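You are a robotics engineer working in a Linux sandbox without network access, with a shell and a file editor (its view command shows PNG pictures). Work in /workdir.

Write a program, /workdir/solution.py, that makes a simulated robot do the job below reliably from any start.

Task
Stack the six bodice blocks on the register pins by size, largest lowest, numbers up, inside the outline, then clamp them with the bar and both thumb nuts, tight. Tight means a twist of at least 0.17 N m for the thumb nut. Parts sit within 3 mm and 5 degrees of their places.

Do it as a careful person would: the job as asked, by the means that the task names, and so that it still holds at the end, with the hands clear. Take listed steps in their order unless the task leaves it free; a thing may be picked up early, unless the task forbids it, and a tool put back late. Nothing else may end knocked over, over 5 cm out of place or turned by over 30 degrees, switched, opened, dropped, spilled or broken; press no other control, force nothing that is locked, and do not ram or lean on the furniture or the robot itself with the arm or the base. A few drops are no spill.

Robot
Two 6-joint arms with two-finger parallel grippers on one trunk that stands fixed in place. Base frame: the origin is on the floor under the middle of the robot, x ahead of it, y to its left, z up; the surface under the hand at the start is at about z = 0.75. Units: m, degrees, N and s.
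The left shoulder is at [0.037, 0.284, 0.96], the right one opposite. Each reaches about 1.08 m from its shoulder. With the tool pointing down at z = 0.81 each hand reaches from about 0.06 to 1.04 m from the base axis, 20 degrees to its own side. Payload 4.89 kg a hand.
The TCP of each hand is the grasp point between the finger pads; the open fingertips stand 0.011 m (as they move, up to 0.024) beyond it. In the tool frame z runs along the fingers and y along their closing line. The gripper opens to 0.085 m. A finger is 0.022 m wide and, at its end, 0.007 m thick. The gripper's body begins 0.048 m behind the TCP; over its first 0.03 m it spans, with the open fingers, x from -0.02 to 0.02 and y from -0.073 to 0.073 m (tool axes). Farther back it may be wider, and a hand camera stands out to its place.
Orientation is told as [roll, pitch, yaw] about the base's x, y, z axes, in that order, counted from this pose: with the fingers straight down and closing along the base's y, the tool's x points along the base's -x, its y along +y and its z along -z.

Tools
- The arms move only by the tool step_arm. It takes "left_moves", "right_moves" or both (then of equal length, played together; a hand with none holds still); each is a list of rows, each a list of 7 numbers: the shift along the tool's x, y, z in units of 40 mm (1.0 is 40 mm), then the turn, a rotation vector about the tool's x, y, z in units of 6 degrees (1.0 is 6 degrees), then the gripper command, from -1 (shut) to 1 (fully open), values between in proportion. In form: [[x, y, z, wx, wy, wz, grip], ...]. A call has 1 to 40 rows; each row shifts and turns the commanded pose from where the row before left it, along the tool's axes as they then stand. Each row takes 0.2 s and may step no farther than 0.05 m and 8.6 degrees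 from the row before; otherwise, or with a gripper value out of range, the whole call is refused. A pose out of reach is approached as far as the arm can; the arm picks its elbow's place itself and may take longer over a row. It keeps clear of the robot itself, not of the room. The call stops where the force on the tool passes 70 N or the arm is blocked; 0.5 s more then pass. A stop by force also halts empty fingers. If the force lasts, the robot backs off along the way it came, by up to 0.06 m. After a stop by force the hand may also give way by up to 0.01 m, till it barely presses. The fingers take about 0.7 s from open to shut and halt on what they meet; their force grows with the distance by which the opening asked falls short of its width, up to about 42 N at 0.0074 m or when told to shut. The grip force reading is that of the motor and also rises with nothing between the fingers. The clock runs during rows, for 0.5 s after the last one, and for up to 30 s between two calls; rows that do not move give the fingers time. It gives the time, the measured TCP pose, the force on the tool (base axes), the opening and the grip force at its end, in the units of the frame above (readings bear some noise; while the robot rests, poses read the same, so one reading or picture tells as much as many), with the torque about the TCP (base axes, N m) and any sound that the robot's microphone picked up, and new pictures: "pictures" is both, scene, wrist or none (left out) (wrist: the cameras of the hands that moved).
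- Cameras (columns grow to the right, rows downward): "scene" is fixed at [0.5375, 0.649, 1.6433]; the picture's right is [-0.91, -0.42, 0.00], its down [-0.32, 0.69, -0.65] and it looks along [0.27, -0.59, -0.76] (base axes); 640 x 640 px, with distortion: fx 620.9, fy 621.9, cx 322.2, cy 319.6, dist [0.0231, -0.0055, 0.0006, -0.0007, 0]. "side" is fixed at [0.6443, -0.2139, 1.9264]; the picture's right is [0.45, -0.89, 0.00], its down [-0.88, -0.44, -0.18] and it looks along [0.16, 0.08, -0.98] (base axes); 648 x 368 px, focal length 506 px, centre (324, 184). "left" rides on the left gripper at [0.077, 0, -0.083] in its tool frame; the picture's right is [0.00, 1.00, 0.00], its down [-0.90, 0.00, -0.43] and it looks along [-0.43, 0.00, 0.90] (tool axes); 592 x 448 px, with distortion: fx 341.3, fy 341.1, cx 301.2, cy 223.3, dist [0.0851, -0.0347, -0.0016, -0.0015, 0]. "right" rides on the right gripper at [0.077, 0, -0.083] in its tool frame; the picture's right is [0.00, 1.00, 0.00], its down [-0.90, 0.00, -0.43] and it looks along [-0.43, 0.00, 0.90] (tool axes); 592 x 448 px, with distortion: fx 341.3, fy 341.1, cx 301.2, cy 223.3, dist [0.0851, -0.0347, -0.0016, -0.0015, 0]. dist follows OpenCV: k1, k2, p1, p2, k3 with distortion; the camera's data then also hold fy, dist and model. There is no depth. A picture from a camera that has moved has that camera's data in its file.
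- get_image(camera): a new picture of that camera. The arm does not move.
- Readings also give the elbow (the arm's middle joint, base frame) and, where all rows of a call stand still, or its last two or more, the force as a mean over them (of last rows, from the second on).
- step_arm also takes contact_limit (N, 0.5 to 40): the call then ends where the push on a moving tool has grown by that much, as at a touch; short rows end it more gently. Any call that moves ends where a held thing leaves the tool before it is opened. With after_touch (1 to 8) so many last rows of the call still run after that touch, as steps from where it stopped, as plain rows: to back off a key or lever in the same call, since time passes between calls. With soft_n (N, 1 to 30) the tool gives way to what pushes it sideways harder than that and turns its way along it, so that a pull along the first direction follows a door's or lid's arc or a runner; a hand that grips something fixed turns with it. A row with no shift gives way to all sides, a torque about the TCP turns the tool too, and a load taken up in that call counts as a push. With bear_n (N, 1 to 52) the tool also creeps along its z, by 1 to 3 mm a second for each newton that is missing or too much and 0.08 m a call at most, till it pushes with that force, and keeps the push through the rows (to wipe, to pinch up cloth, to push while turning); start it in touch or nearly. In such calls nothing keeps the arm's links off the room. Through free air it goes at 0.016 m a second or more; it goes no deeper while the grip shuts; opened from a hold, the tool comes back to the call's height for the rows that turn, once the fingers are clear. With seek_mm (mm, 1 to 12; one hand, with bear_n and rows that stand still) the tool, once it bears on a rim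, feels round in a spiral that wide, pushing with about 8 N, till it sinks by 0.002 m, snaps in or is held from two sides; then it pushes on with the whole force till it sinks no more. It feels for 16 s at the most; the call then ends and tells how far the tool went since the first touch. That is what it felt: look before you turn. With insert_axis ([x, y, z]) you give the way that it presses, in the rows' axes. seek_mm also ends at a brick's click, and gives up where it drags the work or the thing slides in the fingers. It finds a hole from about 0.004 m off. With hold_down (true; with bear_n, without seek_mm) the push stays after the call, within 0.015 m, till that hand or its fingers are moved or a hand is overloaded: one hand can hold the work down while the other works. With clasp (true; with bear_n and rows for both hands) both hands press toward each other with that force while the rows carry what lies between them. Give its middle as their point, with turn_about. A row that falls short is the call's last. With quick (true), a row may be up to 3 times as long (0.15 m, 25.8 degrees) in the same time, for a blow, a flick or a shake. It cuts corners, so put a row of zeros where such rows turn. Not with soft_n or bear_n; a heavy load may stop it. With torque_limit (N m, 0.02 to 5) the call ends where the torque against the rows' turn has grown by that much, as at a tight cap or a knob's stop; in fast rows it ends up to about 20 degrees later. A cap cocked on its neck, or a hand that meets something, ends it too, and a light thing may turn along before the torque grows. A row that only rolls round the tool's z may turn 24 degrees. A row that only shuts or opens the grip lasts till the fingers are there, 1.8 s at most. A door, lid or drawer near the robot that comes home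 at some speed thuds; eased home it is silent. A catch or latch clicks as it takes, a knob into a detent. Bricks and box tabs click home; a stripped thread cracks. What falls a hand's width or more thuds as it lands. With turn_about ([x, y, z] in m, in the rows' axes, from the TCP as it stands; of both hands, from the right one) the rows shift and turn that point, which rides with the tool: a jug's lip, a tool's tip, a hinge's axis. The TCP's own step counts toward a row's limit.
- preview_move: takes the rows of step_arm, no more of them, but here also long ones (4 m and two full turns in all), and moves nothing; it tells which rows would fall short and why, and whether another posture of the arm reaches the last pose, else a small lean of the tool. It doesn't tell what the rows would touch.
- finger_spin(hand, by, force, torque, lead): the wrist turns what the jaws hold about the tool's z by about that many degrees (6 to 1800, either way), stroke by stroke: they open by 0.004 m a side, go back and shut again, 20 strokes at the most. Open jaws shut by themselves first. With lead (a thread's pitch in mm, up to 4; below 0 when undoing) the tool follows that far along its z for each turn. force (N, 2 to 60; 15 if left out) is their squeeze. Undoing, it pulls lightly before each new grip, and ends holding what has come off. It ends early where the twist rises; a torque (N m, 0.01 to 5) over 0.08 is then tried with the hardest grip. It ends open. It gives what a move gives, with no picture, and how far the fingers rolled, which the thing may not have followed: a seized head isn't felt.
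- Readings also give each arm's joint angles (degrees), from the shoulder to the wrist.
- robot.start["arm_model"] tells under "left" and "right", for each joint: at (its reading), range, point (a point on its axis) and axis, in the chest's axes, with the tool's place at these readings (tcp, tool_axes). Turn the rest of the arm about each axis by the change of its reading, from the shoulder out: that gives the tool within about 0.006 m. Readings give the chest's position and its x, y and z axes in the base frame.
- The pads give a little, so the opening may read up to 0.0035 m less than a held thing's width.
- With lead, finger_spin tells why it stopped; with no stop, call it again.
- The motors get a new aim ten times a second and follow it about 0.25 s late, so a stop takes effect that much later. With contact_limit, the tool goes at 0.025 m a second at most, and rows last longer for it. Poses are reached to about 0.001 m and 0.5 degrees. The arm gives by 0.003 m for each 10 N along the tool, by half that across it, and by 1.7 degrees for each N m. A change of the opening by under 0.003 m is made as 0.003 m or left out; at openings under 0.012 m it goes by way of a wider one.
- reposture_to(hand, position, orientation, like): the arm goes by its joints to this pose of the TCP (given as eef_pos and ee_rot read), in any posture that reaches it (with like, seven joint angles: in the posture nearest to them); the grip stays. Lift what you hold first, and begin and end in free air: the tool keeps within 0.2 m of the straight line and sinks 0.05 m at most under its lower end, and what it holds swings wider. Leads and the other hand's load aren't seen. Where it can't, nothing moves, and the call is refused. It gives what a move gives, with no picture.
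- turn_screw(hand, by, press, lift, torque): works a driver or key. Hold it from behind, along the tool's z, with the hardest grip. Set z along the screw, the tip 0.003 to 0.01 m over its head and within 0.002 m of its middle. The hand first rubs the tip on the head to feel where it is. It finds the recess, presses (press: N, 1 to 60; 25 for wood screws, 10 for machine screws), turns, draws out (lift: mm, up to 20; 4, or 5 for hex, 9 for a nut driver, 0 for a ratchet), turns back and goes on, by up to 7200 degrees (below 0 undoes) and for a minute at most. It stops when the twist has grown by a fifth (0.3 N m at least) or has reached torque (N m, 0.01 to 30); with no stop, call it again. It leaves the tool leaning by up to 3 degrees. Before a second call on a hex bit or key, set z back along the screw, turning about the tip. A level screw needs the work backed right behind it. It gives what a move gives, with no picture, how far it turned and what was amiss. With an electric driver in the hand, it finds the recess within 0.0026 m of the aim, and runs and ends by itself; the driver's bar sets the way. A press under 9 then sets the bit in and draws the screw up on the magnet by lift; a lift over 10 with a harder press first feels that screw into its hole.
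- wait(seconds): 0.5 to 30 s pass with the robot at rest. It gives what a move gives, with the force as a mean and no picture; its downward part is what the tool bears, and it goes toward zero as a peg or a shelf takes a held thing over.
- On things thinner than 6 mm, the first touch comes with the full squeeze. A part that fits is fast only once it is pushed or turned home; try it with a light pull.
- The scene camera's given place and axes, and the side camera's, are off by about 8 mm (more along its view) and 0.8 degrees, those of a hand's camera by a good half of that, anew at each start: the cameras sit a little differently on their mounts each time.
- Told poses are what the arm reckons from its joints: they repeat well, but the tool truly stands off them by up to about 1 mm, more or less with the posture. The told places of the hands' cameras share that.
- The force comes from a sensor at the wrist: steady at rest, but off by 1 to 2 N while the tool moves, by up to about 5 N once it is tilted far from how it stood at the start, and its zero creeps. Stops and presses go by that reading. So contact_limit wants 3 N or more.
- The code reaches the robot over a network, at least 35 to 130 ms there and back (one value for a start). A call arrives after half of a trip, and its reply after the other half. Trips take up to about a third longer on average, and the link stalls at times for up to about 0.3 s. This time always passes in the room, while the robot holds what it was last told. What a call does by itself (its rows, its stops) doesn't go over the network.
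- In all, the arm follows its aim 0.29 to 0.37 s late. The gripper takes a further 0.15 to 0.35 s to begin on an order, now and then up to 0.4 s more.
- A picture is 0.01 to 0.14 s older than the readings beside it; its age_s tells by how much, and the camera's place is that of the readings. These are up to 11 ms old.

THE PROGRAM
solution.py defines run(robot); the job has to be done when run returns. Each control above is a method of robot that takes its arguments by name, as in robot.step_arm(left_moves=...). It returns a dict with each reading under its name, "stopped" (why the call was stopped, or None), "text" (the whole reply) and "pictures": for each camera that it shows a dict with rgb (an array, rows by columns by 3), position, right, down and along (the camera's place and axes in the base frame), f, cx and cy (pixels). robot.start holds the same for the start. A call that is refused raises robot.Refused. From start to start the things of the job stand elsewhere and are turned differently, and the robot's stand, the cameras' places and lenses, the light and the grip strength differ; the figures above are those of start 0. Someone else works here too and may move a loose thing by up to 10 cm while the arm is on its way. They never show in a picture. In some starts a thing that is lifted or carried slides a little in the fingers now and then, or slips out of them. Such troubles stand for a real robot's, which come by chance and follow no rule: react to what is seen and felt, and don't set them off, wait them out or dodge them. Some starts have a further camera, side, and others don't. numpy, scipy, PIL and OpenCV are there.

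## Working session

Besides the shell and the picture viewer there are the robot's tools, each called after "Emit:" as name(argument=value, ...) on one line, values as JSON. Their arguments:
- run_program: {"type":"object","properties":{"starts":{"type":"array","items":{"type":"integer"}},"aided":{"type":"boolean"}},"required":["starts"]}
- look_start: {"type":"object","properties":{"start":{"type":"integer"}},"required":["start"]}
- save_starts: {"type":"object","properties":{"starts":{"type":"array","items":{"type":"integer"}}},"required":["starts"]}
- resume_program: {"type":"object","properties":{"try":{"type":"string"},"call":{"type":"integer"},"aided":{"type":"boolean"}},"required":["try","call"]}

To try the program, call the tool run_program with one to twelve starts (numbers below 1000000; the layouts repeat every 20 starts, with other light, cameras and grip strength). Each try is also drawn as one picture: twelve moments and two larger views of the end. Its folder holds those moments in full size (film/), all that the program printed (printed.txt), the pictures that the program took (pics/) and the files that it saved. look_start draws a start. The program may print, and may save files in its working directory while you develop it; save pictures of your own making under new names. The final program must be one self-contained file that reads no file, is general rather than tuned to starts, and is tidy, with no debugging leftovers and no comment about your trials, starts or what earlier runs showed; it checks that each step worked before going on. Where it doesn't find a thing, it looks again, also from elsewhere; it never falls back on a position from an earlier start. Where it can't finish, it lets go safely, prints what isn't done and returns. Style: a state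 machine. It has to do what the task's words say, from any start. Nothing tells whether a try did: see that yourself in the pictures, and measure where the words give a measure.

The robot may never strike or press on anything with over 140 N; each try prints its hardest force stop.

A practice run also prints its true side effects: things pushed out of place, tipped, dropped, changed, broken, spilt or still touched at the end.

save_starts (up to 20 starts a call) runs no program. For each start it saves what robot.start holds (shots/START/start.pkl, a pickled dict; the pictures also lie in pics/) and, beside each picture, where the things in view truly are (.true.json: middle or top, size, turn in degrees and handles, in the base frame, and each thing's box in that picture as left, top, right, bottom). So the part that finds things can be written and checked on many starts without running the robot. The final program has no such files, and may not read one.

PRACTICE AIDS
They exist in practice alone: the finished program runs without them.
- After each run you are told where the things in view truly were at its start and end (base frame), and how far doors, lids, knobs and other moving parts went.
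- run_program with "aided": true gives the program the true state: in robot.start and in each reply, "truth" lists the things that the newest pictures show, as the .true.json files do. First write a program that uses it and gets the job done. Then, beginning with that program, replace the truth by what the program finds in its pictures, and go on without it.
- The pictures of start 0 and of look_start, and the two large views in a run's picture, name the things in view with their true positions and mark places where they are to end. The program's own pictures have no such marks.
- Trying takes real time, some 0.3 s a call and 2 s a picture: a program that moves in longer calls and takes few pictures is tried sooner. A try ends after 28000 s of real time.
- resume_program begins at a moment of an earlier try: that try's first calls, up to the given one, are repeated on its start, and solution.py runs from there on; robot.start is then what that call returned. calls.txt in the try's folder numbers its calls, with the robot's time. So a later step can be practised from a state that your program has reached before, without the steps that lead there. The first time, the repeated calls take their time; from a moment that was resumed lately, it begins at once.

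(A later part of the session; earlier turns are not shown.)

Emit:
run_program(starts=[412,413,414,415,416,417,418,419,421,423,426,427])

```text
start 412: the program ran to its end; ended at 1203 s after 379 calls; force stops 0; side effects: none; picture: runs/038_start412/film.png
truly, at the start (base frame, m): register plate middle [0.713, 0.145, 0.785], turned -89.0 degrees; bodice block middle [0.726, 0.371, 0.77], turned -92.0 degrees; bodice block middle [0.729, 0.0, 0.77], turned -92.0 degrees; bodice block middle [0.727, 0.282, 0.77], turned -88.0 degrees; bodice block middle [0.727, -0.184, 0.77], turned -91.0 degrees; bodice block middle [0.722, 0.467, 0.77], turned -87.0 degrees; bodice block middle [0.726, -0.088, 0.77], turned -87.0 degrees; clamp bar middle [0.62, 0.33, 0.771], turned 1.0 degrees; thumb nut middle [0.646, -0.038, 0.766], turned 0.0 degrees; thumb nut middle [0.572, -0.156, 0.757], turned -30.0 degrees; bar parts board middle [0.694, 0.371, 0.758], turned -89.0 degrees; top rail middle [0.638, -0.375, 0.772], turned -90.0 degrees; binding reel middle [0.741, -0.292, 0.786], turned 0.0 degrees; nut parts board middle [0.698, -0.092, 0.758], turned -90.0 degrees; binding reel middle [0.741, -0.346, 0.786], turned 0.0 degrees; binding reel middle [0.741, -0.4, 0.786], turned 0.0 degrees
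truly, at the end (base frame, m): register plate middle [0.713, 0.146, 0.785], turned -89.0 degrees; bodice block middle [0.72, 0.146, 0.769], turned -89.0 degrees; bodice block middle [0.72, 0.147, 0.775], turned -89.0 degrees; bodice block middle [0.719, 0.148, 0.781], turned -90.0 degrees; bodice block middle [0.719, 0.148, 0.787], turned -89.0 degrees; bodice block middle [0.718, 0.149, 0.793], turned -89.0 degrees; bodice block middle [0.718, 0.149, 0.799], turned -90.0 degrees; clamp bar middle [0.709, 0.156, 0.806], turned -90.0 degrees; thumb nut middle [0.682, 0.155, 0.817], turned 1.0 degrees; thumb nut middle [0.736, 0.156, 0.817], turned -32.0 degrees; end knob middle [0.638, -0.518, 0.769], turned -90.0 degrees; top rail middle [0.638, -0.375, 0.772], turned -90.0 degrees; binding reel middle [0.741, -0.508, 0.786], turned 0.0 degrees; binding reel middle [0.741, -0.454, 0.786], turned 0.0 degrees; reel parts board middle [0.698, -0.4, 0.758], turned -90.0 degrees; binding reel middle [0.741, -0.4, 0.786], turned 0.0 degrees
align: the right arm did not get there: stopped in row 9 (right hand): the held thing left the tool; the commanded pose is now the measured one
Done: the stack is clamped and both nuts are tight.

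start 413: the program ran to its end; ended at 1121 s after 336 calls; force stops 0; side effects: none; picture: runs/038_start413/film.png
truly, at the start (base frame, m): register plate middle [0.737, 0.185, 0.785], turned -88.0 degrees; bodice block middle [0.738, 0.424, 0.77], turned -92.0 degrees; bodice block middle [0.729, 0.05, 0.77], turned -92.0 degrees; bodice block middle [0.738, 0.335, 0.77], turned -88.0 degrees; bodice block middle [0.727, -0.134, 0.77], turned -91.0 degrees; bodice block middle [0.734, 0.52, 0.77], turned -87.0 degrees; bodice block middle [0.726, -0.038, 0.77], turned -87.0 degrees; clamp bar middle [0.631, 0.384, 0.771], turned 1.0 degrees; thumb nut middle [0.603, 0.226, 0.757], turned 51.0 degrees; thumb nut middle [0.642, 0.004, 0.766], turned 57.0 degrees; binding reel middle [0.741, -0.242, 0.786], turned 0.0 degrees; binding reel middle [0.741, -0.296, 0.786], turned 0.0 degrees; top rail middle [0.638, -0.325, 0.772], turned -90.0 degrees; binding reel middle [0.741, -0.35, 0.786], turned 0.0 degrees; reel parts board middle [0.698, -0.35, 0.758], turned -90.0 degrees; binding reel middle [0.741, -0.404, 0.786], turned 0.0 degrees
truly, at the end (base frame, m): register plate middle [0.736, 0.185, 0.785], turned -88.0 degrees; bodice block middle [0.744, 0.186, 0.769], turned -88.0 degrees; bodice block middle [0.743, 0.186, 0.775], turned -87.0 degrees; bodice block middle [0.743, 0.187, 0.781], turned -87.0 degrees; bodice block middle [0.742, 0.187, 0.787], turned -88.0 degrees; bodice block middle [0.742, 0.188, 0.793], turned -87.0 degrees; bodice block middle [0.741, 0.189, 0.799], turned -87.0 degrees; clamp bar middle [0.733, 0.194, 0.806], turned -88.0 degrees; thumb nut middle [0.76, 0.196, 0.817], turned 30.0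 degrees; thumb nut middle [0.706, 0.194, 0.817], turned 70.0 degrees; end knob middle [0.638, -0.468, 0.769], turned -90.0 degrees; top rail middle [0.638, -0.325, 0.772], turned -90.0 degrees; binding reel middle [0.741, -0.458, 0.786], turned 0.0 degrees; bar parts board middle [0.706, 0.425, 0.758], turned -89.0 degrees; binding reel middle [0.741, -0.404, 0.786], turned 0.0 degrees; reel parts board middle [0.698, -0.35, 0.758], turned -90.0 degrees
Done: the stack is clamped and both nuts are tight.

start 414: the program ran to its end; ended at 1401 s after 354 calls; force stops 0; side effects: none; picture: runs/038_start414/film.png
truly, at the start (base frame, m): register plate middle [0.908, 0.192, 0.785], turned 87.0 degrees; bodice block middle [0.798, 0.443, 0.77], turned -93.0 degrees; bodice block middle [0.779, 0.05, 0.77], turned -92.0 degrees; bodice block middle [0.797, 0.354, 0.77], turned -89.0 degrees; bodice block middle [0.777, -0.134, 0.77], turned -91.0 degrees; bodice block middle [0.796, 0.539, 0.77], turned -88.0 degrees; bodice block middle [0.776, -0.038, 0.77], turned -87.0 degrees; clamp bar middle [0.691, 0.404, 0.771], turned 0.0 degrees; thumb nut middle [0.672, 0.043, 0.766], turned -90.0 degrees; thumb nut middle [0.62, 0.041, 0.757], turned -86.0 degrees; top rail middle [0.688, -0.325, 0.772], turned -90.0 degrees; binding reel middle [0.791, -0.296, 0.786], turned 0.0 degrees; binding reel middle [0.791, -0.242, 0.786], turned 0.0 degrees; binding reel middle [0.791, -0.35, 0.786], turned 0.0 degrees; reel parts board middle [0.748, -0.35, 0.758], turned -90.0 degrees; binding reel middle [0.791, -0.404, 0.786], turned 0.0 degrees
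truly, at the end (base frame, m): register plate middle [0.908, 0.192, 0.785], turned 87.0 degrees; bodice block middle [0.9, 0.192, 0.769], turned 87.0 degrees; bodice block middle [0.901, 0.191, 0.775], turned 87.0 degrees; bodice block middle [0.901, 0.19, 0.781], turned 87.0 degrees; bodice block middle [0.901, 0.19, 0.787], turned 87.0 degrees; bodice block middle [0.903, 0.189, 0.793], turned 87.0 degrees; bodice block middle [0.903, 0.188, 0.799], turned 87.0 degrees; clamp bar middle [0.911, 0.182, 0.806], turned -92.0 degrees; thumb nut middle [0.937, 0.18, 0.817], turned -71.0 degrees; thumb nut middle [0.883, 0.183, 0.817], turned -82.0 degrees; end knob middle [0.688, -0.468, 0.769], turned -90.0 degrees; top rail middle [0.688, -0.325, 0.772], turned -90.0 degrees; binding reel middle [0.791, -0.458, 0.786], turned 0.0 degrees; bar parts board middle [0.766, 0.444, 0.758], turned -90.0 degrees; binding reel middle [0.791, -0.404, 0.786], turned 0.0 degrees; reel parts board middle [0.748, -0.35, 0.758], turned -90.0 degrees
Done: the stack is clamped and both nuts are tight.

start 415: the program ran to its end; ended at 1494 s after 405 calls; force stops 0; side effects: none; picture: runs/038_start415/film.png
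truly, at the start (base frame, m): register plate middle [0.791, 0.238, 0.785], turned 86.0 degrees; bodice block middle [0.832, 0.467, 0.77], turned -95.0 degrees; bodice block middle [0.829, 0.1, 0.77], turned -92.0 degrees; bodice block middle [0.829, 0.378, 0.77], turned -91.0 degrees; bodice block middle [0.827, -0.084, 0.77], turned -91.0 degrees; bodice block middle [0.831, 0.563, 0.77], turned -90.0 degrees; bodice block middle [0.826, 0.012, 0.77], turned -87.0 degrees; clamp bar middle [0.724, 0.431, 0.771], turned -2.0 degrees; thumb nut middle [0.685, 0.033, 0.761], turned -69.0 degrees; thumb nut middle [0.741, -0.057, 0.766], turned -94.0 degrees; top rail middle [0.738, -0.275, 0.772], turned -90.0 degrees; binding reel middle [0.841, -0.192, 0.786], turned 0.0 degrees; binding reel middle [0.841, -0.246, 0.786], turned 0.0 degrees; reel parts board middle [0.798, -0.3, 0.758], turned -90.0 degrees; binding reel middle [0.841, -0.3, 0.786], turned 0.0 degrees; nut parts board middle [0.798, 0.008, 0.758], turned -90.0 degrees
truly, at the end (base frame, m): register plate middle [0.791, 0.238, 0.785], turned 86.0 degrees; bodice block middle [0.782, 0.238, 0.769], turned 86.0 degrees; bodice block middle [0.783, 0.237, 0.775], turned 86.0 degrees; bodice block middle [0.784, 0.237, 0.781], turned 85.0 degrees; bodice block middle [0.785, 0.236, 0.787], turned 86.0 degrees; bodice block middle [0.785, 0.236, 0.793], turned 85.0 degrees; bodice block middle [0.786, 0.235, 0.799], turned 85.0 degrees; clamp bar middle [0.793, 0.228, 0.806], turned -94.0 degrees; thumb nut middle [0.82, 0.225, 0.817], turned 109.0 degrees; thumb nut middle [0.766, 0.23, 0.817], turned -73.0 degrees; end knob middle [0.738, -0.418, 0.769], turned -90.0 degrees; bar parts board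 middle [0.8, 0.469, 0.758], turned -92.0 degrees; top rail middle [0.738, -0.275, 0.772], turned -90.0 degrees
pick: the left arm did not get there: stopped in row 4 (left hand): the held thing left the tool; the commanded pose is now the measured one
pick: the left arm did not get there: stopped in row 3 (left hand): the held thing left the tool; the commanded pose is now the measured one
Done: the stack is clamped and both nuts are tight.

start 416: the program ran to its end; ended at 1262 s after 332 calls; force stops 0; side effects: none; picture: runs/038_start416/film.png
truly, at the start (base frame, m): register plate middle [0.833, 0.248, 0.785], turned -92.0 degrees; bodice block middle [0.803, 0.481, 0.77], turned -93.0 degrees; bodice block middle [0.829, 0.1, 0.77], turned -92.0 degrees; bodice block middle [0.803, 0.392, 0.77], turned -89.0 degrees; bodice block middle [0.827, -0.084, 0.77], turned -91.0 degrees; bodice block middle [0.8, 0.577, 0.77], turned -88.0 degrees; bodice block middle [0.826, 0.012, 0.77], turned -87.0 degrees; clamp bar middle [0.696, 0.441, 0.771], turned 0.0 degrees; thumb nut middle [0.707, 0.156, 0.761], turned 160.0 degrees; thumb nut middle [0.679, -0.028, 0.757], turned -99.0 degrees; top rail middle [0.738, -0.275, 0.772], turned -90.0 degrees; binding reel middle [0.841, -0.246, 0.786], turned 0.0 degrees; binding reel middle [0.841, -0.192, 0.786], turned 0.0 degrees; binding reel middle [0.841, -0.3, 0.786], turned 0.0 degrees; reel parts board middle [0.798, -0.3, 0.758], turned -90.0 degrees; binding reel middle [0.841, -0.354, 0.786], turned 0.0 degrees
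truly, at the end (base frame, m): register plate middle [0.832, 0.248, 0.785], turned -92.0 degrees; bodice block middle [0.84, 0.248, 0.769], turned -92.0 degrees; bodice block middle [0.84, 0.249, 0.775], turned -92.0 degrees; bodice block middle [0.839, 0.249, 0.781], turned -92.0 degrees; bodice block middle [0.838, 0.25, 0.787], turned -91.0 degrees; bodice block middle [0.838, 0.251, 0.793], turned -92.0 degrees; bodice block middle [0.838, 0.252, 0.799], turned -92.0 degrees; clamp bar middle [0.829, 0.258, 0.806], turned -91.0 degrees; thumb nut middle [0.857, 0.258, 0.817], turned 46.0 degrees; thumb nut middle [0.803, 0.259, 0.817], turned -119.0 degrees; end knob middle [0.738, -0.418, 0.769], turned -90.0 degrees; bar parts board middle [0.771, 0.482, 0.758], turned -90.0 degrees; top rail middle [0.738, -0.275, 0.772], turned -90.0 degrees
Done: the stack is clamped and both nuts are tight.

start 417: the program ran to its end; ended at 1209 s after 336 calls; force stops 0; side effects: none; picture: runs/038_start417/film.png
truly, at the start (base frame, m): register plate middle [0.677, 0.185, 0.785], turned -92.0 degrees; bodice block middle [0.689, 0.435, 0.77], turned -93.0 degrees; bodice block middle [0.679, 0.05, 0.77], turned -92.0 degrees; bodice block middle [0.687, 0.347, 0.77], turned -89.0 degrees; bodice block middle [0.677, -0.134, 0.77], turned -91.0 degrees; bodice block middle [0.686, 0.532, 0.77], turned -88.0 degrees; bodice block middle [0.676, -0.038, 0.77], turned -87.0 degrees; clamp bar middle [0.581, 0.397, 0.771], turned 0.0 degrees; thumb nut middle [0.559, 0.25, 0.757], turned -127.0 degrees; thumb nut middle [0.533, -0.024, 0.759], turned -57.0 degrees; bar parts board middle [0.657, 0.437, 0.758], turned -90.0 degrees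; binding reel middle [0.691, -0.242, 0.786], turned 0.0 degrees; nut parts board middle [0.648, -0.042, 0.758], turned -90.0 degrees; top rail middle [0.588, -0.325, 0.772], turned -90.0 degrees; binding reel middle [0.691, -0.296, 0.786], turned 0.0 degrees; binding reel middle [0.691, -0.35, 0.786], turned 0.0 degrees
truly, at the end (base frame, m): register plate middle [0.676, 0.185, 0.785], turned -92.0 degrees; bodice block middle [0.684, 0.185, 0.769], turned -92.0 degrees; bodice block middle [0.683, 0.186, 0.775], turned -91.0 degrees; bodice block middle [0.683, 0.187, 0.781], turned -92.0 degrees; bodice block middle [0.683, 0.187, 0.787], turned -92.0 degrees; bodice block middle [0.682, 0.187, 0.793], turned -92.0 degrees; bodice block middle [0.681, 0.189, 0.799], turned -92.0 degrees; clamp bar middle [0.673, 0.195, 0.806], turned -92.0 degrees; thumb nut middle [0.647, 0.196, 0.817], turned -138.0 degrees; thumb nut middle [0.7, 0.194, 0.817], turned -35.0 degrees; end knob middle [0.588, -0.468, 0.769], turned -90.0 degrees; binding reel middle [0.691, -0.458, 0.786], turned 0.0 degrees; top rail middle [0.588, -0.325, 0.772], turned -90.0 degrees; binding reel middle [0.691, -0.404, 0.786], turned 0.0 degrees; bar parts board middle [0.657, 0.437, 0.758], turned -90.0 degrees; binding reel middle [0.691, -0.35, 0.786], turned 0.0 degrees
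Done: the stack is clamped and both nuts are tight.

start 418: the program ran to its end; ended at 1146 s after 338 calls; force stops 0; side effects: none; picture: runs/038_start418/film.png
truly, at the start (base frame, m): register plate middle [0.79, 0.14, 0.785], turned -90.0 degrees; bodice block middle [0.797, 0.367, 0.77], turned -96.0 degrees; bodice block middle [0.779, 0.0, 0.77], turned -92.0 degrees; bodice block middle [0.791, 0.279, 0.77], turned -92.0 degrees; bodice block middle [0.777, -0.184, 0.77], turned -91.0 degrees; bodice block middle [0.799, 0.463, 0.77], turned -91.0 degrees; bodice block middle [0.776, -0.088, 0.77], turned -87.0 degrees; clamp bar middle [0.688, 0.334, 0.771], turned -3.0 degrees; thumb nut middle [0.641, 0.174, 0.757], turned -34.0 degrees; thumb nut middle [0.623, -0.094, 0.757], turned 66.0 degrees; nut parts board middle [0.748, -0.092, 0.758], turned -90.0 degrees; top rail middle [0.688, -0.375, 0.772], turned -90.0 degrees; bar parts board middle [0.765, 0.37, 0.758], turned -93.0 degrees; binding reel middle [0.791, -0.292, 0.786], turned 0.0 degrees; binding reel middle [0.791, -0.346, 0.786], turned 0.0 degrees; reel parts board middle [0.748, -0.4, 0.758], turned -90.0 degrees
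truly, at the end (base frame, m): register plate middle [0.79, 0.14, 0.785], turned -90.0 degrees; bodice block middle [0.797, 0.14, 0.769], turned -90.0 degrees; bodice block middle [0.797, 0.14, 0.775], turned -90.0 degrees; bodice block middle [0.796, 0.141, 0.781], turned -90.0 degrees; bodice block middle [0.796, 0.142, 0.787], turned -89.0 degrees; bodice block middle [0.795, 0.143, 0.793], turned -90.0 degrees; bodice block middle [0.795, 0.143, 0.799], turned -90.0 degrees; clamp bar middle [0.787, 0.149, 0.806], turned -90.0 degrees; thumb nut middle [0.814, 0.15, 0.817], turned -46.0 degrees; thumb nut middle [0.76, 0.15, 0.817], turned 51.0 degrees; end knob middle [0.688, -0.518, 0.769], turned -90.0 degrees; top rail middle [0.688, -0.375, 0.772], turned -90.0 degrees; binding reel middle [0.791, -0.508, 0.786], turned 0.0 degrees; binding reel middle [0.791, -0.454, 0.786], turned 0.0 degrees; reel parts board middle [0.748, -0.4, 0.758], turned -90.0 degrees; binding reel middle [0.791, -0.4, 0.786], turned 0.0 degrees
Done: the stack is clamped and both nuts are tight.

start 419: the program ran to its end; ended at 1325 s after 339 calls; force stops 0; side effects: none; picture: runs/038_start419/film.png
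truly, at the start (base frame, m): register plate middle [0.735, 0.089, 0.785], turned -93.0 degrees; bodice block middle [0.775, 0.33, 0.77], turned -97.0 degrees; bodice block middle [0.729, -0.05, 0.77], turned -92.0 degrees; bodice block middle [0.768, 0.242, 0.77], turned -93.0 degrees; bodice block middle [0.727, -0.234, 0.77], turned -91.0 degrees; bodice block middle [0.779, 0.426, 0.77], turned -92.0 degrees; bodice block middle [0.726, -0.138, 0.77], turned -87.0 degrees; clamp bar middle [0.665, 0.299, 0.771], turned -4.0 degrees; thumb nut middle [0.622, -0.057, 0.766], turned -90.0 degrees; thumb nut middle [0.578, -0.201, 0.762], turned 95.0 degrees; binding reel middle [0.741, -0.342, 0.786], turned 0.0 degrees; top rail middle [0.638, -0.425, 0.772], turned -90.0 degrees; nut parts board middle [0.698, -0.142, 0.758], turned -90.0 degrees; binding reel middle [0.741, -0.396, 0.786], turned 0.0 degrees; binding reel middle [0.741, -0.45, 0.786], turned 0.0 degrees; reel parts board middle [0.698, -0.45, 0.758], turned -90.0 degrees
truly, at the end (base frame, m): register plate middle [0.735, 0.089, 0.785], turned -93.0 degrees; bodice block middle [0.743, 0.088, 0.769], turned -93.0 degrees; bodice block middle [0.743, 0.089, 0.775], turned -93.0 degrees; bodice block middle [0.742, 0.089, 0.781], turned -93.0 degrees; bodice block middle [0.742, 0.091, 0.787], turned -93.0 degrees; bodice block middle [0.741, 0.091, 0.793], turned -93.0 degrees; bodice block middle [0.741, 0.092, 0.799], turned -93.0 degrees; clamp bar middle [0.732, 0.099, 0.806], turned -93.0 degrees; thumb nut middle [0.706, 0.1, 0.817], turned -91.0 degrees; thumb nut middle [0.76, 0.097, 0.817], turned -41.0 degrees; top rail middle [0.638, -0.425, 0.772], turned -90.0 degrees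; end knob middle [0.638, -0.568, 0.769], turned -90.0 degrees; binding reel middle [0.741, -0.504, 0.786], turned 0.0 degrees; reel parts board middle [0.698, -0.45, 0.758], turned -90.0 degrees; binding reel middle [0.741, -0.45, 0.786], turned 0.0 degrees; binding reel middle [0.741, -0.558, 0.786], turned 0.0 degrees
Done: the stack is clamped and both nuts are tight.

start 421: the program ran to its end; ended at 1978 s after 766 calls; force stops 0; side effects: none; picture: runs/038_start421/film.png
truly, at the start (base frame, m): register plate middle [0.829, 0.19, 0.785], turned -98.0 degrees; bodice block middle [0.872, 0.431, 0.77], turned -89.0 degrees; bodice block middle [0.829, 0.05, 0.77], turned -92.0 degrees; bodice block middle [0.878, 0.343, 0.77], turned -85.0 degrees; bodice block middle [0.827, -0.134, 0.77], turned -91.0 degrees; bodice block middle [0.861, 0.527, 0.77], turned -84.0 degrees; bodice block middle [0.826, -0.038, 0.77], turned -87.0 degrees; clamp bar middle [0.768, 0.384, 0.771], turned 4.0 degrees; thumb nut middle [0.707, 0.095, 0.766], turned 170.0 degrees; thumb nut middle [0.678, -0.025, 0.762], turned -92.0 degrees; top rail middle [0.738, -0.325, 0.772], turned -90.0 degrees; binding reel middle [0.841, -0.242, 0.786], turned 0.0 degrees; binding reel middle [0.841, -0.296, 0.786], turned 0.0 degrees; binding reel middle [0.841, -0.35, 0.786], turned 0.0 degrees; reel parts board middle [0.798, -0.35, 0.758], turned -90.0 degrees; binding reel middle [0.841, -0.404, 0.786], turned 0.0 degrees
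truly, at the end (base frame, m): register plate middle [0.829, 0.19, 0.785], turned -98.0 degrees; bodice block middle [0.837, 0.19, 0.769], turned -97.0 degrees; bodice block middle [0.836, 0.19, 0.775], turned -97.0 degrees; bodice block middle [0.836, 0.191, 0.781], turned -98.0 degrees; bodice block middle [0.836, 0.192, 0.787], turned -98.0 degrees; bodice block middle [0.835, 0.193, 0.793], turned -97.0 degrees; bodice block middle [0.834, 0.193, 0.799], turned -98.0 degrees; clamp bar middle [0.827, 0.201, 0.806], turned -99.0 degrees; thumb nut middle [0.734, 0.164, 0.757], turned -146.0 degrees; thumb nut middle [0.821, 0.094, 0.766], turned -4.0 degrees; end knob middle [0.738, -0.468, 0.769], turned -90.0 degrees; top rail middle [0.738, -0.325, 0.772], turned -90.0 degrees
pick: the first thumb nut is not in the fingers
push: there is no way to take the first thumb nut
align: the left arm did not get there: stopped in row 12 (left hand): the held thing left the tool; the commanded pose is now the measured one
Not done: the first thumb nut is not in place; the second thumb nut is not in place; the first thumb nut is not tight; the second thumb nut is not tight

start 423: the program ran to its end; ended at 1207 s after 335 calls; force stops 0; side effects: none; picture: runs/038_start423/film.png
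truly, at the start (base frame, m): register plate middle [0.725, 0.135, 0.785], turned -89.0 degrees; bodice block middle [0.723, 0.368, 0.77], turned -94.0 degrees; bodice block middle [0.729, 0.0, 0.77], turned -92.0 degrees; bodice block middle [0.721, 0.28, 0.77], turned -90.0 degrees; bodice block middle [0.727, -0.184, 0.77], turned -91.0 degrees; bodice block middle [0.721, 0.465, 0.77], turned -89.0 degrees; bodice block middle [0.726, -0.088, 0.77], turned -87.0 degrees; clamp bar middle [0.615, 0.331, 0.771], turned -1.0 degrees; thumb nut middle [0.618, 0.018, 0.766], turned 165.0 degrees; thumb nut middle [0.584, -0.06, 0.76], turned -51.0 degrees; binding reel middle [0.741, -0.292, 0.786], turned 0.0 degrees; top rail middle [0.638, -0.375, 0.772], turned -90.0 degrees; binding reel middle [0.741, -0.346, 0.786], turned 0.0 degrees; binding reel middle [0.741, -0.4, 0.786], turned 0.0 degrees; reel parts board middle [0.698, -0.4, 0.758], turned -90.0 degrees; binding reel middle [0.741, -0.454, 0.786], turned 0.0 degrees
truly, at the end (base frame, m): register plate middle [0.725, 0.135, 0.785], turned -89.0 degrees; bodice block middle [0.733, 0.134, 0.769], turned -88.0 degrees; bodice block middle [0.732, 0.136, 0.775], turned -88.0 degrees; bodice block middle [0.731, 0.136, 0.781], turned -89.0 degrees; bodice block middle [0.731, 0.137, 0.787], turned -89.0 degrees; bodice block middle [0.73, 0.137, 0.793], turned -89.0 degrees; bodice block middle [0.73, 0.138, 0.799], turned -89.0 degrees; clamp bar middle [0.722, 0.145, 0.806], turned -89.0 degrees; thumb nut middle [0.695, 0.144, 0.817], turned 162.0 degrees; thumb nut middle [0.749, 0.145, 0.817], turned 123.0 degrees; end knob middle [0.638, -0.518, 0.769], turned -90.0 degrees; top rail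 middle [0.638, -0.375, 0.772], turned -90.0 degrees; binding reel middle [0.741, -0.508, 0.786], turned 0.0 degrees; binding reel middle [0.741, -0.454, 0.786], turned 0.0 degrees; reel parts board middle [0.698, -0.4, 0.758], turned -90.0 degrees; binding reel middle [0.741, -0.4, 0.786], turned 0.0 degrees
Done: the stack is clamped and both nuts are tight.

start 426: the program ran to its end; ended at 1350 s after 342 calls; force stops 0; side effects: none; picture: runs/038_start426/film.png
truly, at the start (base frame, m): register plate middle [0.815, 0.093, 0.785], turned -92.0 degrees; bodice block middle [0.909, 0.329, 0.77], turned -92.0 degrees; bodice block middle [0.829, -0.05, 0.77], turned -92.0 degrees; bodice block middle [0.91, 0.241, 0.77], turned -88.0 degrees; bodice block middle [0.827, -0.234, 0.77], turned -91.0 degrees; bodice block middle [0.905, 0.426, 0.77], turned -87.0 degrees; bodice block middle [0.826, -0.138, 0.77], turned -87.0 degrees; clamp bar middle [0.803, 0.289, 0.771], turned 1.0 degrees; thumb nut middle [0.702, 0.006, 0.761], turned -158.0 degrees; thumb nut middle [0.723, -0.188, 0.766], turned 124.0 degrees; top rail middle [0.738, -0.425, 0.772], turned -90.0 degrees; binding reel middle [0.841, -0.342, 0.786], turned 0.0 degrees; binding reel middle [0.841, -0.396, 0.786], turned 0.0 degrees; reel parts board middle [0.798, -0.45, 0.758], turned -90.0 degrees; binding reel middle [0.841, -0.45, 0.786], turned 0.0 degrees; nut parts board middle [0.798, -0.142, 0.758], turned -90.0 degrees
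truly, at the end (base frame, m): register plate middle [0.815, 0.093, 0.785], turned -92.0 degrees; bodice block middle [0.823, 0.093, 0.769], turned -92.0 degrees; bodice block middle [0.822, 0.093, 0.775], turned -92.0 degrees; bodice block middle [0.822, 0.094, 0.781], turned -92.0 degrees; bodice block middle [0.821, 0.095, 0.787], turned -92.0 degrees; bodice block middle [0.821, 0.096, 0.793], turned -93.0 degrees; bodice block middle [0.82, 0.097, 0.799], turned -93.0 degrees; clamp bar middle [0.813, 0.103, 0.806], turned 88.0 degrees; thumb nut middle [0.785, 0.104, 0.817], turned 95.0 degrees; thumb nut middle [0.839, 0.102, 0.817], turned 123.0 degrees; top rail middle [0.738, -0.425, 0.772], turned -90.0 degrees; end knob middle [0.738, -0.568, 0.769], turned -90.0 degrees; reel parts board middle [0.798, -0.45, 0.758], turned -90.0 degrees
Done: the stack is clamped and both nuts are tight.

start 427: the program ran to its end; ended at 1166 s after 335 calls; force stops 0; side effects: none; picture: runs/038_start427/film.png
truly, at the start (base frame, m): register plate middle [0.69, 0.09, 0.785], turned -90.0 degrees; bodice block middle [0.692, 0.313, 0.77], turned -96.0 degrees; bodice block middle [0.679, -0.05, 0.77], turned -92.0 degrees; bodice block middle [0.687, 0.224, 0.77], turned -92.0 degrees; bodice block middle [0.677, -0.234, 0.77], turned -91.0 degrees; bodice block middle [0.695, 0.409, 0.77], turned -91.0 degrees; bodice block middle [0.676, -0.138, 0.77], turned -87.0 degrees; clamp bar middle [0.583, 0.28, 0.771], turned -3.0 degrees; thumb nut middle [0.545, 0.129, 0.757], turned -127.0 degrees; thumb nut middle [0.527, -0.173, 0.757], turned 133.0 degrees; binding reel middle [0.691, -0.342, 0.786], turned 0.0 degrees;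 bar parts board middle [0.66, 0.316, 0.758], turned -93.0 degrees; binding reel middle [0.691, -0.396, 0.786], turned 0.0 degrees; top rail middle [0.588, -0.425, 0.772], turned -90.0 degrees; binding reel middle [0.691, -0.45, 0.786], turned 0.0 degrees; nut parts board middle [0.648, -0.142, 0.758], turned -90.0 degrees
truly, at the end (base frame, m): register plate middle [0.69, 0.09, 0.785], turned -90.0 degrees; bodice block middle [0.697, 0.09, 0.769], turned -90.0 degrees; bodice block middle [0.697, 0.091, 0.775], turned -89.0 degrees; bodice block middle [0.697, 0.091, 0.781], turned -90.0 degrees; bodice block middle [0.696, 0.092, 0.787], turned -90.0 degrees; bodice block middle [0.696, 0.092, 0.793], turned -90.0 degrees; bodice block middle [0.695, 0.094, 0.799], turned -90.0 degrees; clamp bar middle [0.687, 0.101, 0.806], turned -90.0 degrees; thumb nut middle [0.66, 0.1, 0.817], turned -139.0 degrees; thumb nut middle [0.714, 0.1, 0.817], turned 137.0 degrees; top rail middle [0.588, -0.425, 0.772], turned -90.0 degrees; end knob middle [0.588, -0.568, 0.769], turned -90.0 degrees; binding reel middle [0.691, -0.504, 0.786], turned 0.0 degrees; binding reel middle [0.691, -0.45, 0.786], turned 0.0 degrees; binding reel middle [0.691, -0.558, 0.786], turned 0.0 degrees; reel parts board middle [0.648, -0.45, 0.758], turned -90.0 degrees
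Done: the stack is clamped and both nuts are tight.
```

```bash
cd /workdir; rm -rf runs/*/pics; python3 dev/brief.py 038 | grep -v "^== .*Done" | cut -c1-600; n=$(grep -n "^FIND first thumb" runs/038_start421/log.txt | head -1 | cut -d: -f1); awk -v n=$n 'NR>=n' runs/038_start421/log.txt | grep -v -E "search|register|boards|RESURVEY" | cut -c1-175 | head -120
```

```text
   91:block 12 <SLIP> FI (22deg z776)rest PI SE FI (0deg z773) PI AL IN CH
   77:block 14 <SLIP> FI (0deg z773) PI AL IN CH
   133:block 10 <SLIP> FI (14deg z770)rest PI SE FI (1deg z773) PI AL IN CH
== 038_start421 Not done: the first thumb nut is not in place; the second th
   182:first thumb nut !first thumb nut is not in fingers')! FI PUSH RE sweep sweep FI PUSH RE sweep sweep FI PUSH RE sweep sweep FI PUSH RE sweep sweep FI PUSH RE sweep sweep FI PUSH RE sweep sweep FI PUSH RE sweep sweep FI PUSH RE sweep sweep FI PUSH RE sweep sweep FI PUSH RE sweep sweep FI PUSH RE sweep sweep FI PUSH RE sweep sweep FI PUSH RE sweep sweep FI PUSH RE sweep sweep FI PUSH !there is no way to take first thumb nut')! FI PUSH RE sweep sweep FI PUSH RE sweep sweep FI (90deg z761) PI AL <SLIP> FI PUSH RE sweep sweep FI
FIND first thumb nut #230 t480
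    best_fit first thumb nut [96, 97, 98, 99] sup 0.83 like 0.83 True [707.   95.  773.1] yaw -150.0 tilt 1.1 d [  -1.1    1.1    4.4   -0.5   -1.3 -150. ]
    plan left rpy [ -1.  -0. -15.] grip [  0.   0. 135.] [ 0.   0.  12.9] w 24+14 c 3 joints [-16.  83.  89.   1.   1.] rest False cpu 2.2
PICK first thumb nut #234 t496
    fit first thumb nut [100, 101] sup 0.83 h 0.86 w 0.81 vis 1.00 [707.8  95.3 772.1] yaw -150.4 tilt 1.0 d [ 0.8  0.3 -1.   0.1  0.2 -0.4]
    #240 l t512 to [707.8  95.5 785. ] el 82 err [-0.2 -0.1  0.  -0.2 -0.1  0.2] F [-0.6, 0.1, 0.6] w 0.0381 g 0.0 5 
    #242 l t516 to [707.8  95.5 805. ] el 82 err [-0.4  0.   0.3 -0.2 -0.1  0.2] F [-0.7, 0.1, -0.5] w 0.0 g 23.1 12 row 7 (left hand): the held thing left the tool; the comma
  !! Setback('the first thumb nut is not in the fingers')
RECOVER first thumb nut #242 t516
FIND first thumb nut #245 t520
    best_fit first thumb nut [102, 103, 104, 105] sup 0.74 like 0.76 True [705.6 131.9 750.4] yaw -180.0 tilt 179.3 d [ -2.   36.4 -13.6 173.4  45.8   0. ]
PUSH first thumb nut #250 t537
    #254 l t554 to [696.7 107.5 784. ] el 86 err [-0.7  0.1 -0.8 -0.2  0.1 -0.1] F [-0.4, 0.3, 0.2] w 0.0 g 22.5 4 
    #255 l t557 to [707.3 136.6 784. ] el 86 err [ 0.1 -0.1  0.1 -0.2  0.1 -0.1] F [-0.7, 0.0, -0.3] w 0.0 g 22.8 5 
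    #256 l t558 to [706.2 133.8 784. ] el 86 err [-0.1 -0.3 -0.1 -0.2  0.1 -0.1] F [0.2, 0.4, 0.0] w 0.0 g 22.7 5 
FIND first thumb nut #273 t593
    best_fit first thumb nut [118, 119, 120, 121] sup 0.84 like 0.85 True [711.3 148.6 750. ] yaw -180.0 tilt 179.5 d [  -0.6    0.4  -18.7    0.  -179.6    0.4]
PUSH first thumb nut #279 t616
    #283 l t633 to [702.8 125.1 775.1] el 86 err [-0.6  0.2 -0.7 -0.1  0.1  0.1] F [0.0, 0.6, 0.3] w 0.0 g 15.6 4 
    #284 l t636 to [713.4 154.3 775.1] el 87 err [-0.9 -0.2 -0.7 -0.1  0.1  0.1] F [-0.7, 0.1, 0.4] w 0.0 g 15.6 5 
    #285 l t637 to [712.4 151.4 775.1] el 86 err [-0.4  0.1 -0.7 -0.1  0.1  0.1] F [-0.1, 0.5, 0.2] w 0.0 g 15.6 5 
FIND first thumb nut #302 t673
    best_fit first thumb nut [134, 135, 136, 137] sup 0.78 like 0.78 True [721.7 176.2 750. ] yaw 180.0 tilt 179.4 d [  -0.1    0.4  -18.7    0.  -179.6    0.7]
PUSH first thumb nut #308 t698
    #312 l t715 to [721.7 151.3 775.1] el 85 err [ 0.   0.5  0.5 -0.1 -0.2 -0. ] F [-0.6, 0.4, 0.1] w 0.0 g 16.8 4 
    #313 l t718 to [721.7 182.3 775.1] el 87 err [ 0.   0.7  0.1 -0.1 -0.2 -0. ] F [-0.1, 0.2, 0.2] w 0.0 g 16.0 5 
    #314 l t719 to [721.7 179.3 775.1] el 87 err [ 0.2  1.2  0.1 -0.1 -0.2 -0. ] F [-0.1, 0.9, 0.2] w 0.0 g 16.7 5 
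FIND first thumb nut #331 t754
    best_fit first thumb nut [150, 151, 152, 153] sup 0.82 like 0.84 True [722.8 206.5 750.2] yaw -180.0 tilt 179.5 d [   0.     1.3  -18.5    0.  -179.8   -0.7]
PUSH first thumb nut #337 t778
    #341 l t794 to [718.2 180.9 775.1] el 88 err [-0.5  0.2 -1.  -0.1  0.1  0. ] F [-0.6, 0.4, 0.1] w 0.0 g 23.4 4 
    #342 l t797 to [723.6 211.4 775.1] el 89 err [-0.2  0.1  0.1 -0.1  0.1 -0.1] F [-0.6, 0.4, -0.2] w 0.0 g 23.1 5 
    #343 l t798 to [723.1 208.4 775.1] el 88 err [-0.2  0.3 -0.1 -0.1  0.1  0. ] F [0.0, 0.9, 0.2] w 0.0 g 23.6 5 
FIND first thumb nut #360 t835
    best_fit first thumb nut [166, 167, 168, 169] sup 0.77 like 0.79 True [728.  235.1 750.2] yaw 180.0 tilt 179.4 d [   0.3    1.8  -18.6    0.  -179.6    0.7]
PUSH first thumb nut #366 t860
    #370 l t877 to [723.7 210.5 775.1] el 88 err [ 0.5 -0.6  0.7  0.   0.2  0.1] F [-0.7, 0.5, 0.7] w 0.0 g 22.4 4 
    #371 l t880 to [729.1 241.  775.1] el 89 err [ 0.3 -0.7  0.8  0.   0.2  0.1] F [-0.6, 0.2, -0.1] w 0.0 g 21.8 5 
    #372 l t881 to [728.6 238.1 775.1] el 89 err [ 0.3 -0.5  0.9  0.   0.2  0.1] F [-0.6, 0.8, 0.1] w 0.0 g 21.9 5 
FIND first thumb nut #389 t916
    best_fit first thumb nut [182, 183, 184, 185] sup 0.80 like 0.81 True [733.7 263.5 750.5] yaw -180.0 tilt 179.4 d [ -0.2  -1.3 -18.3  -0.  179.5  -0.6]
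PUSH first thumb nut #395 t940
    #399 l t957 to [733.7 289.5 783.6] el 90 err [ 0.   0.3 -0.9  0.1 -0.3 -0.1] F [-0.1, 1.1, 0.6] w 0.0 g 23.4 4 
    #400 l t960 to [733.7 258.5 783.6] el 89 err [-0.2  0.5 -0.7  0.1 -0.3 -0.1] F [-0.3, 1.9, 0.2] w 0.0 g 23.9 5 
    #401 l t961 to [733.7 261.5 783.6] el 89 err [-0.4 -0.2 -0.6  0.1 -0.3 -0.1] F [-0.4, 0.9, 0.0] w 0.0 g 23.1 5 
FIND first thumb nut #418 t996
    best_fit first thumb nut [198, 199, 200, 201] sup 0.80 like 0.81 True [733.4 241.7 750.6] yaw -180.0 tilt 179.4 d [ -0.9  -1.7 -18.1  -0.  179.8  -1. ]
PUSH first thumb nut #424 t1020
    #428 l t1037 to [733.4 215.8 775.1] el 87 err [0.2 0.4 0.4 0.1 0.3 0.1] F [-0.7, 1.2, 0.6] w 0.0 g 23.6 4 
    #429 l t1038 to [733.4 246.8 775.1] el 89 err [  0.  -25.5   0.7   0.1   0.3   0.1] F [-0.3, 1.4, 0.4] w 0.0 g 23.5 5 row 4 (left hand): the force on the tool changed by a
    #430 l t1039 to [733.4 218.3 775.8] el 87 err [ 0.4 -0.3 -0.1  0.   0.   0. ] F [-0.5, 1.4, 0.6] w 0.0 g 23.3 5 
FIND first thumb nut #447 t1075
    best_fit first thumb nut [214, 215, 216, 217] sup 0.80 like 0.81 True [733.4 246.6 749.9] yaw -180.0 tilt 179.6 d [  -0.1   -1.7  -18.8    0.  -179.8    0.4]
PUSH first thumb nut #453 t1099
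    #457 l t1116 to [733.5 266.6 775.1] el 90 err [ 0.1  0.5  2.7 -0.1 -0.3 -0.1] F [-0.5, 1.5, 1.6] w 0.0 g 23.7 4 row 12 (left hand): the force on the tool changed by as muc
    #459 l t1120 to [733.5 235.6 779.8] el 88 err [ 0.4 -0.6  0.4  0.2  0.3 -0.1] F [-0.5, 1.6, 0.4] w 0.0 g 23.6 5 
    #460 l t1121 to [733.5 238.6 779.8] el 88 err [ 0.6 -0.3  0.3  0.2  0.3 -0.1] F [-0.8, 1.0, 0.2] w 0.0 g 23.1 5 
FIND first thumb nut #477 t1156
    best_fit first thumb nut [230, 231, 232, 233] sup 0.73 like 0.75 True [734.2 216.4 750.2] yaw 180.0 tilt 179.4 d [   2.     1.6  -18.5   -0.  -179.8    0.9]
PUSH first thumb nut #483 t1180
    #487 l t1197 to [734.2 191.5 775.1] el 85 err [ 0.2 -0.9  0.2  0.1  0.2  0.2] F [-0.8, 1.3, 0.4] w 0.0 g 21.0 4 
    #488 l t1200 to [734.2 222.5 775.1] el 87 err [-0.2 -0.4 -0.1  0.1  0.2  0.2] F [-0.6, 1.1, -0.1] w 0.0 g 21.9 5 
    #489 l t1201 to [734.2 219.5 775.1] el 87 err [-0.7 -1.4 -0.1  0.1  0.2  0.2] F [-0.7, 1.3, 0.2] w 0.0 g 21.9 5 
FIND first thumb nut #506 t1236
    best_fit first thumb nut [246, 247, 248, 249] sup 0.78 like 0.81 True [734.5 245.6 750.2] yaw -180.0 tilt 179.5 d [ -0.   -1.5 -18.6  -0.  179.9  -0.8]
PUSH first thumb nut #512 t1261
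    #516 l t1278 to [721.5 268.2 775.1] el 92 err [-0.  -0.4  0.   0.3  0.1 -0.1] F [-0.4, 0.8, 0.5] w 0.0 g 23.8 4 
    #517 l t1281 to [737.  241.3 775.1] el 88 err [-2.   3.4  0.4  0.3  0.1 -0.1] F [-0.6, 0.5, 0.2] w 0.0 g 23.4 5 row 11 (left hand): the force on the tool changed by as muc
    #518 l t1282 to [733.5 247.3 775.5] el 88 err [ 0.1  0.4 -0.2  0.   0.   0. ] F [-0.8, 0.3, 0.0] w 0.0 g 23.5 5 
FIND first thumb nut #535 t1318
    best_fit first thumb nut [262, 263, 264, 265] sup 0.77 like 0.79 True [745.4 221.9 750.4] yaw 180.0 tilt 179.1 d [  -0.1    0.9  -18.3   -0.  -179.3    0.8]
PUSH first thumb nut #541 t1342
    #545 l t1360 to [750.6 251.4 775.6] el 85 err [-0.5 -0.7  6.3  0.1  0.1  0.1] F [-0.8, 0.8, 0.5] w 0.0 g 23.4 4 row 12 (left hand): the force on the tool changed by as muc
    #547 l t1364 to [745.2 220.9 783.9] el 85 err [-0.   0.5  0.1  0.1  0.1  0.1] F [-1.0, 1.0, -0.3] w 0.0 g 23.0 5 
    #548 l t1365 to [745.8 223.9 783.9] el 85 err [0.4 0.6 0.4 0.1 0.1 0.1] F [-0.7, 0.6, -0.1] w 0.0 g 23.8 5 
FIND first thumb nut #565 t1400
    best_fit first thumb nut [278, 279, 280, 281] sup 0.78 like 0.80 True [742.1 204.1 750.4] yaw -180.0 tilt 179.4 d [  0.8   0.9 -18.3  -0.  179.8  -0.8]
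PUSH first thumb nut #571 t1424
    #575 l t1438 to [742.1 234.1 775.5] el 86 err [ 0.1 -0.2 -0.9 -0.2  0.1 -0.1] F [-0.7, 0.7, 0.4] w 0.0 g 23.3 4 
    #576 l t1440 to [742.1 203.1 775.5] el 84 err [-0.6  0.4 -1.2 -0.2  0.1 -0.1] F [-2.6, 2.9, 0.0] w 0.0 g 23.4 5 
    #577 l t1442 to [742.1 206.1 775.5] el 85 err [-0.4 -0.6 -0.7 -0.3  0.1 -0.1] F [-3.9, -0.3, 0.4] w 0.0 g 23.4 5 
FIND first thumb nut #594 t1479
    best_fit first thumb nut [294, 295, 296, 297] sup 0.75 like 0.77 True [739.6 180.5 750.6] yaw -180.0 tilt 179.8 d [   0.5    0.4  -18.2    0.  -179.8   -0.1]
PUSH first thumb nut #600 t1503
    #604 l t1517 to [739.6 209.5 775.7] el 85 err [-0.5 -0.6 -0.5 -0.2  0.1 -0.1] F [-0.7, 0.6, 0.1] w 0.0 g 23.5 4 
    #605 l t1520 to [739.6 178.5 775.7] el 83 err [-0.6  7.4 -0.7 -0.2  0.1 -0.1] F [-2.0, 0.4, -0.2] w 0.0 g 23.8 5 row 11 (left hand): the force on the tool changed by as mu
    #606 l t1521 to [739.  188.9 775. ] el 84 err [ 0.6 -0.3  0.1 -0.1  0.   0. ] F [-3.1, -0.4, 0.0] w 0.0 g 23.4 5 
FIND first thumb nut #623 t1558
    best_fit first thumb nut [310, 311, 312, 313] sup 0.75 like 0.76 True [737.  161.2 749.9] yaw -180.0 tilt 179.8 d [  0.1  -0.2 -18.8  -0.  179.9  -0.3]
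PUSH first thumb nut #629 t1582
    #633 l t1601 to [735.2 151.3 775.5] el 82 err [ 0.5  0.4 12.8 -0.1  0.  -0. ] F [-0.7, 0.6, 1.1] w 0.0 g 19.5 4 row 10 (left hand): the force on the tool changed by as muc
    #635 l t1604 to [740.6 181.9 790.3] el 83 err [ 0.4  0.4 -0.2 -0.2  0.   0. ] F [-0.8, 0.3, 0.1] w 0.0 g 22.2 5 
    #636 l t1605 to [740.1 178.9 790.3] el 83 err [-0.1  0.3  0.1 -0.2  0.   0. ] F [-0.8, 1.0, -0.1] w 0.0 g 22.3 5 
FIND first thumb nut #653 t1641
    best_fit first thumb nut [326, 327, 328, 329] sup 0.78 like 0.79 True [736.9 161.2 750.3] yaw 180.0 tilt 179.6 d [   0.2   -0.2  -18.5    0.  -179.8    0.4]
PUSH first thumb nut #659 t1666
  !! Setback('there is no way to take the first thumb nut')
RECOVER first thumb nut #659 t1666
FIND first thumb nut #659 t1666
    best_fit first thumb nut [330, 331, 332, 333] sup 0.76 like 0.78 True [737.  161.2 750.3] yaw 180.0 tilt 179.6 d [ 0.1 -0.   0.  -0.1 -0.3  0. ]
PUSH first thumb nut #663 t1687
    #667 l t1701 to [737.  191.2 775.6] el 85 err [-0.3 -0.5  0.2 -0.3 -0.1  0. ] F [-0.9, 0.9, 0.4] w 0.0 g 23.0 4 
    #668 l t1704 to [737.  160.2 775.6] el 82 err [-1.2  4.4 -0.6 -0.3 -0.1  0. ] F [-1.3, 1.3, 0.2] w 0.0 g 23.6 5 row 11 (left hand): the force on the tool changed by as muc
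    #669 l t1705 to [735.8 167.6 775. ] el 83 err [0.6 0.4 0.9 0.  0.  0. ] F [-2.7, 0.3, -0.1] w 0.0 g 23.8 5 
FIND first thumb nut #686 t1742
    best_fit first thumb nut [346, 347, 348, 349] sup 0.74 like 0.75 True [733.8 140.1 750.3] yaw 180.0 tilt 179.0 d [   0.1   -0.4  -18.4   -0.  -179.6    1.4]
PUSH first thumb nut #692 t1766
    #698 r t1789 to [733.9 110.2 783.1] el 47 err [-0.1 -0.5 -0.6 -0.  -0.1 -0.2] F [-0.2, -0.4, 1.2] w 0.0 g 22.5 4 
    #699 r t1792 to [733.9 141.2 783.1] el 39 err [-0.3 -0.2 -0.6 -0.  -0.1 -0.2] F [0.0, -0.4, 1.5] w 0.0 g 21.5 5 
    #700 r t1793 to [733.9 138.2 783.1] el 40 err [-0.2 -0.1 -0.5 -0.  -0.1 -0.2] F [-0.6, 0.7, 1.0] w 0.0 g 22.5 5 
FIND first thumb nut #717 t1830
    best_fit first thumb nut [362, 363, 364, 365] sup 0.72 like 0.71 True [671.3 -25.1 761.1] yaw 102.8 tilt 89.7 d [  -6.3    0.    -7.7 -124.9    2.3  125.5]
    plan left rpy [ -1.  37. 176.] grip [  0. -53.   0.] [-16.3   0.    7.8] w 24+14 c 45 joints [ -32.   98.   72. -157.    1.] rest False cpu 2.1
PICK first thumb nut #721 t1850
    fit first thumb nut [366, 367] sup 0.66 h 0.73 w 0.56 vis 1.00 [671.3 -25.3 761.6] yaw 109.4 tilt 89.6 d [-0.  -0.2  0.5  0.   0.1  0.4]
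    #727 l t1866 to [663.6 -25.2 778. ] el 97 err [ 0.1  0.2  0.6 -0.  -0.  -0.4] F [-1.2, 1.0, -1.6] w 0.0384 g 0.1 5 
    #729 l t1870 to [663.6 -25.2 798. ] el 98 err [ 0.3  0.3  0.2 -0.  -0.   0.1] F [-1.2, 1.2, -2.3] w 0.0237 g 28.7 12 
ALIGN first thumb nut #730 t1872
    #731 l t1875 to [793.7 134.6 885. ] el 63 err [-25.7 -81.2   0.2  14.5 -15.2 -88.1] F [-0.9, 1.1, -0.6] w 0.0 g 21.2  row 12 (left hand): the held thing left the tool; the
  !! Setback('the left arm did not get there: stopped in row 12 (left hand): the held thing left the tool; the commanded pose is now the measured one')
```

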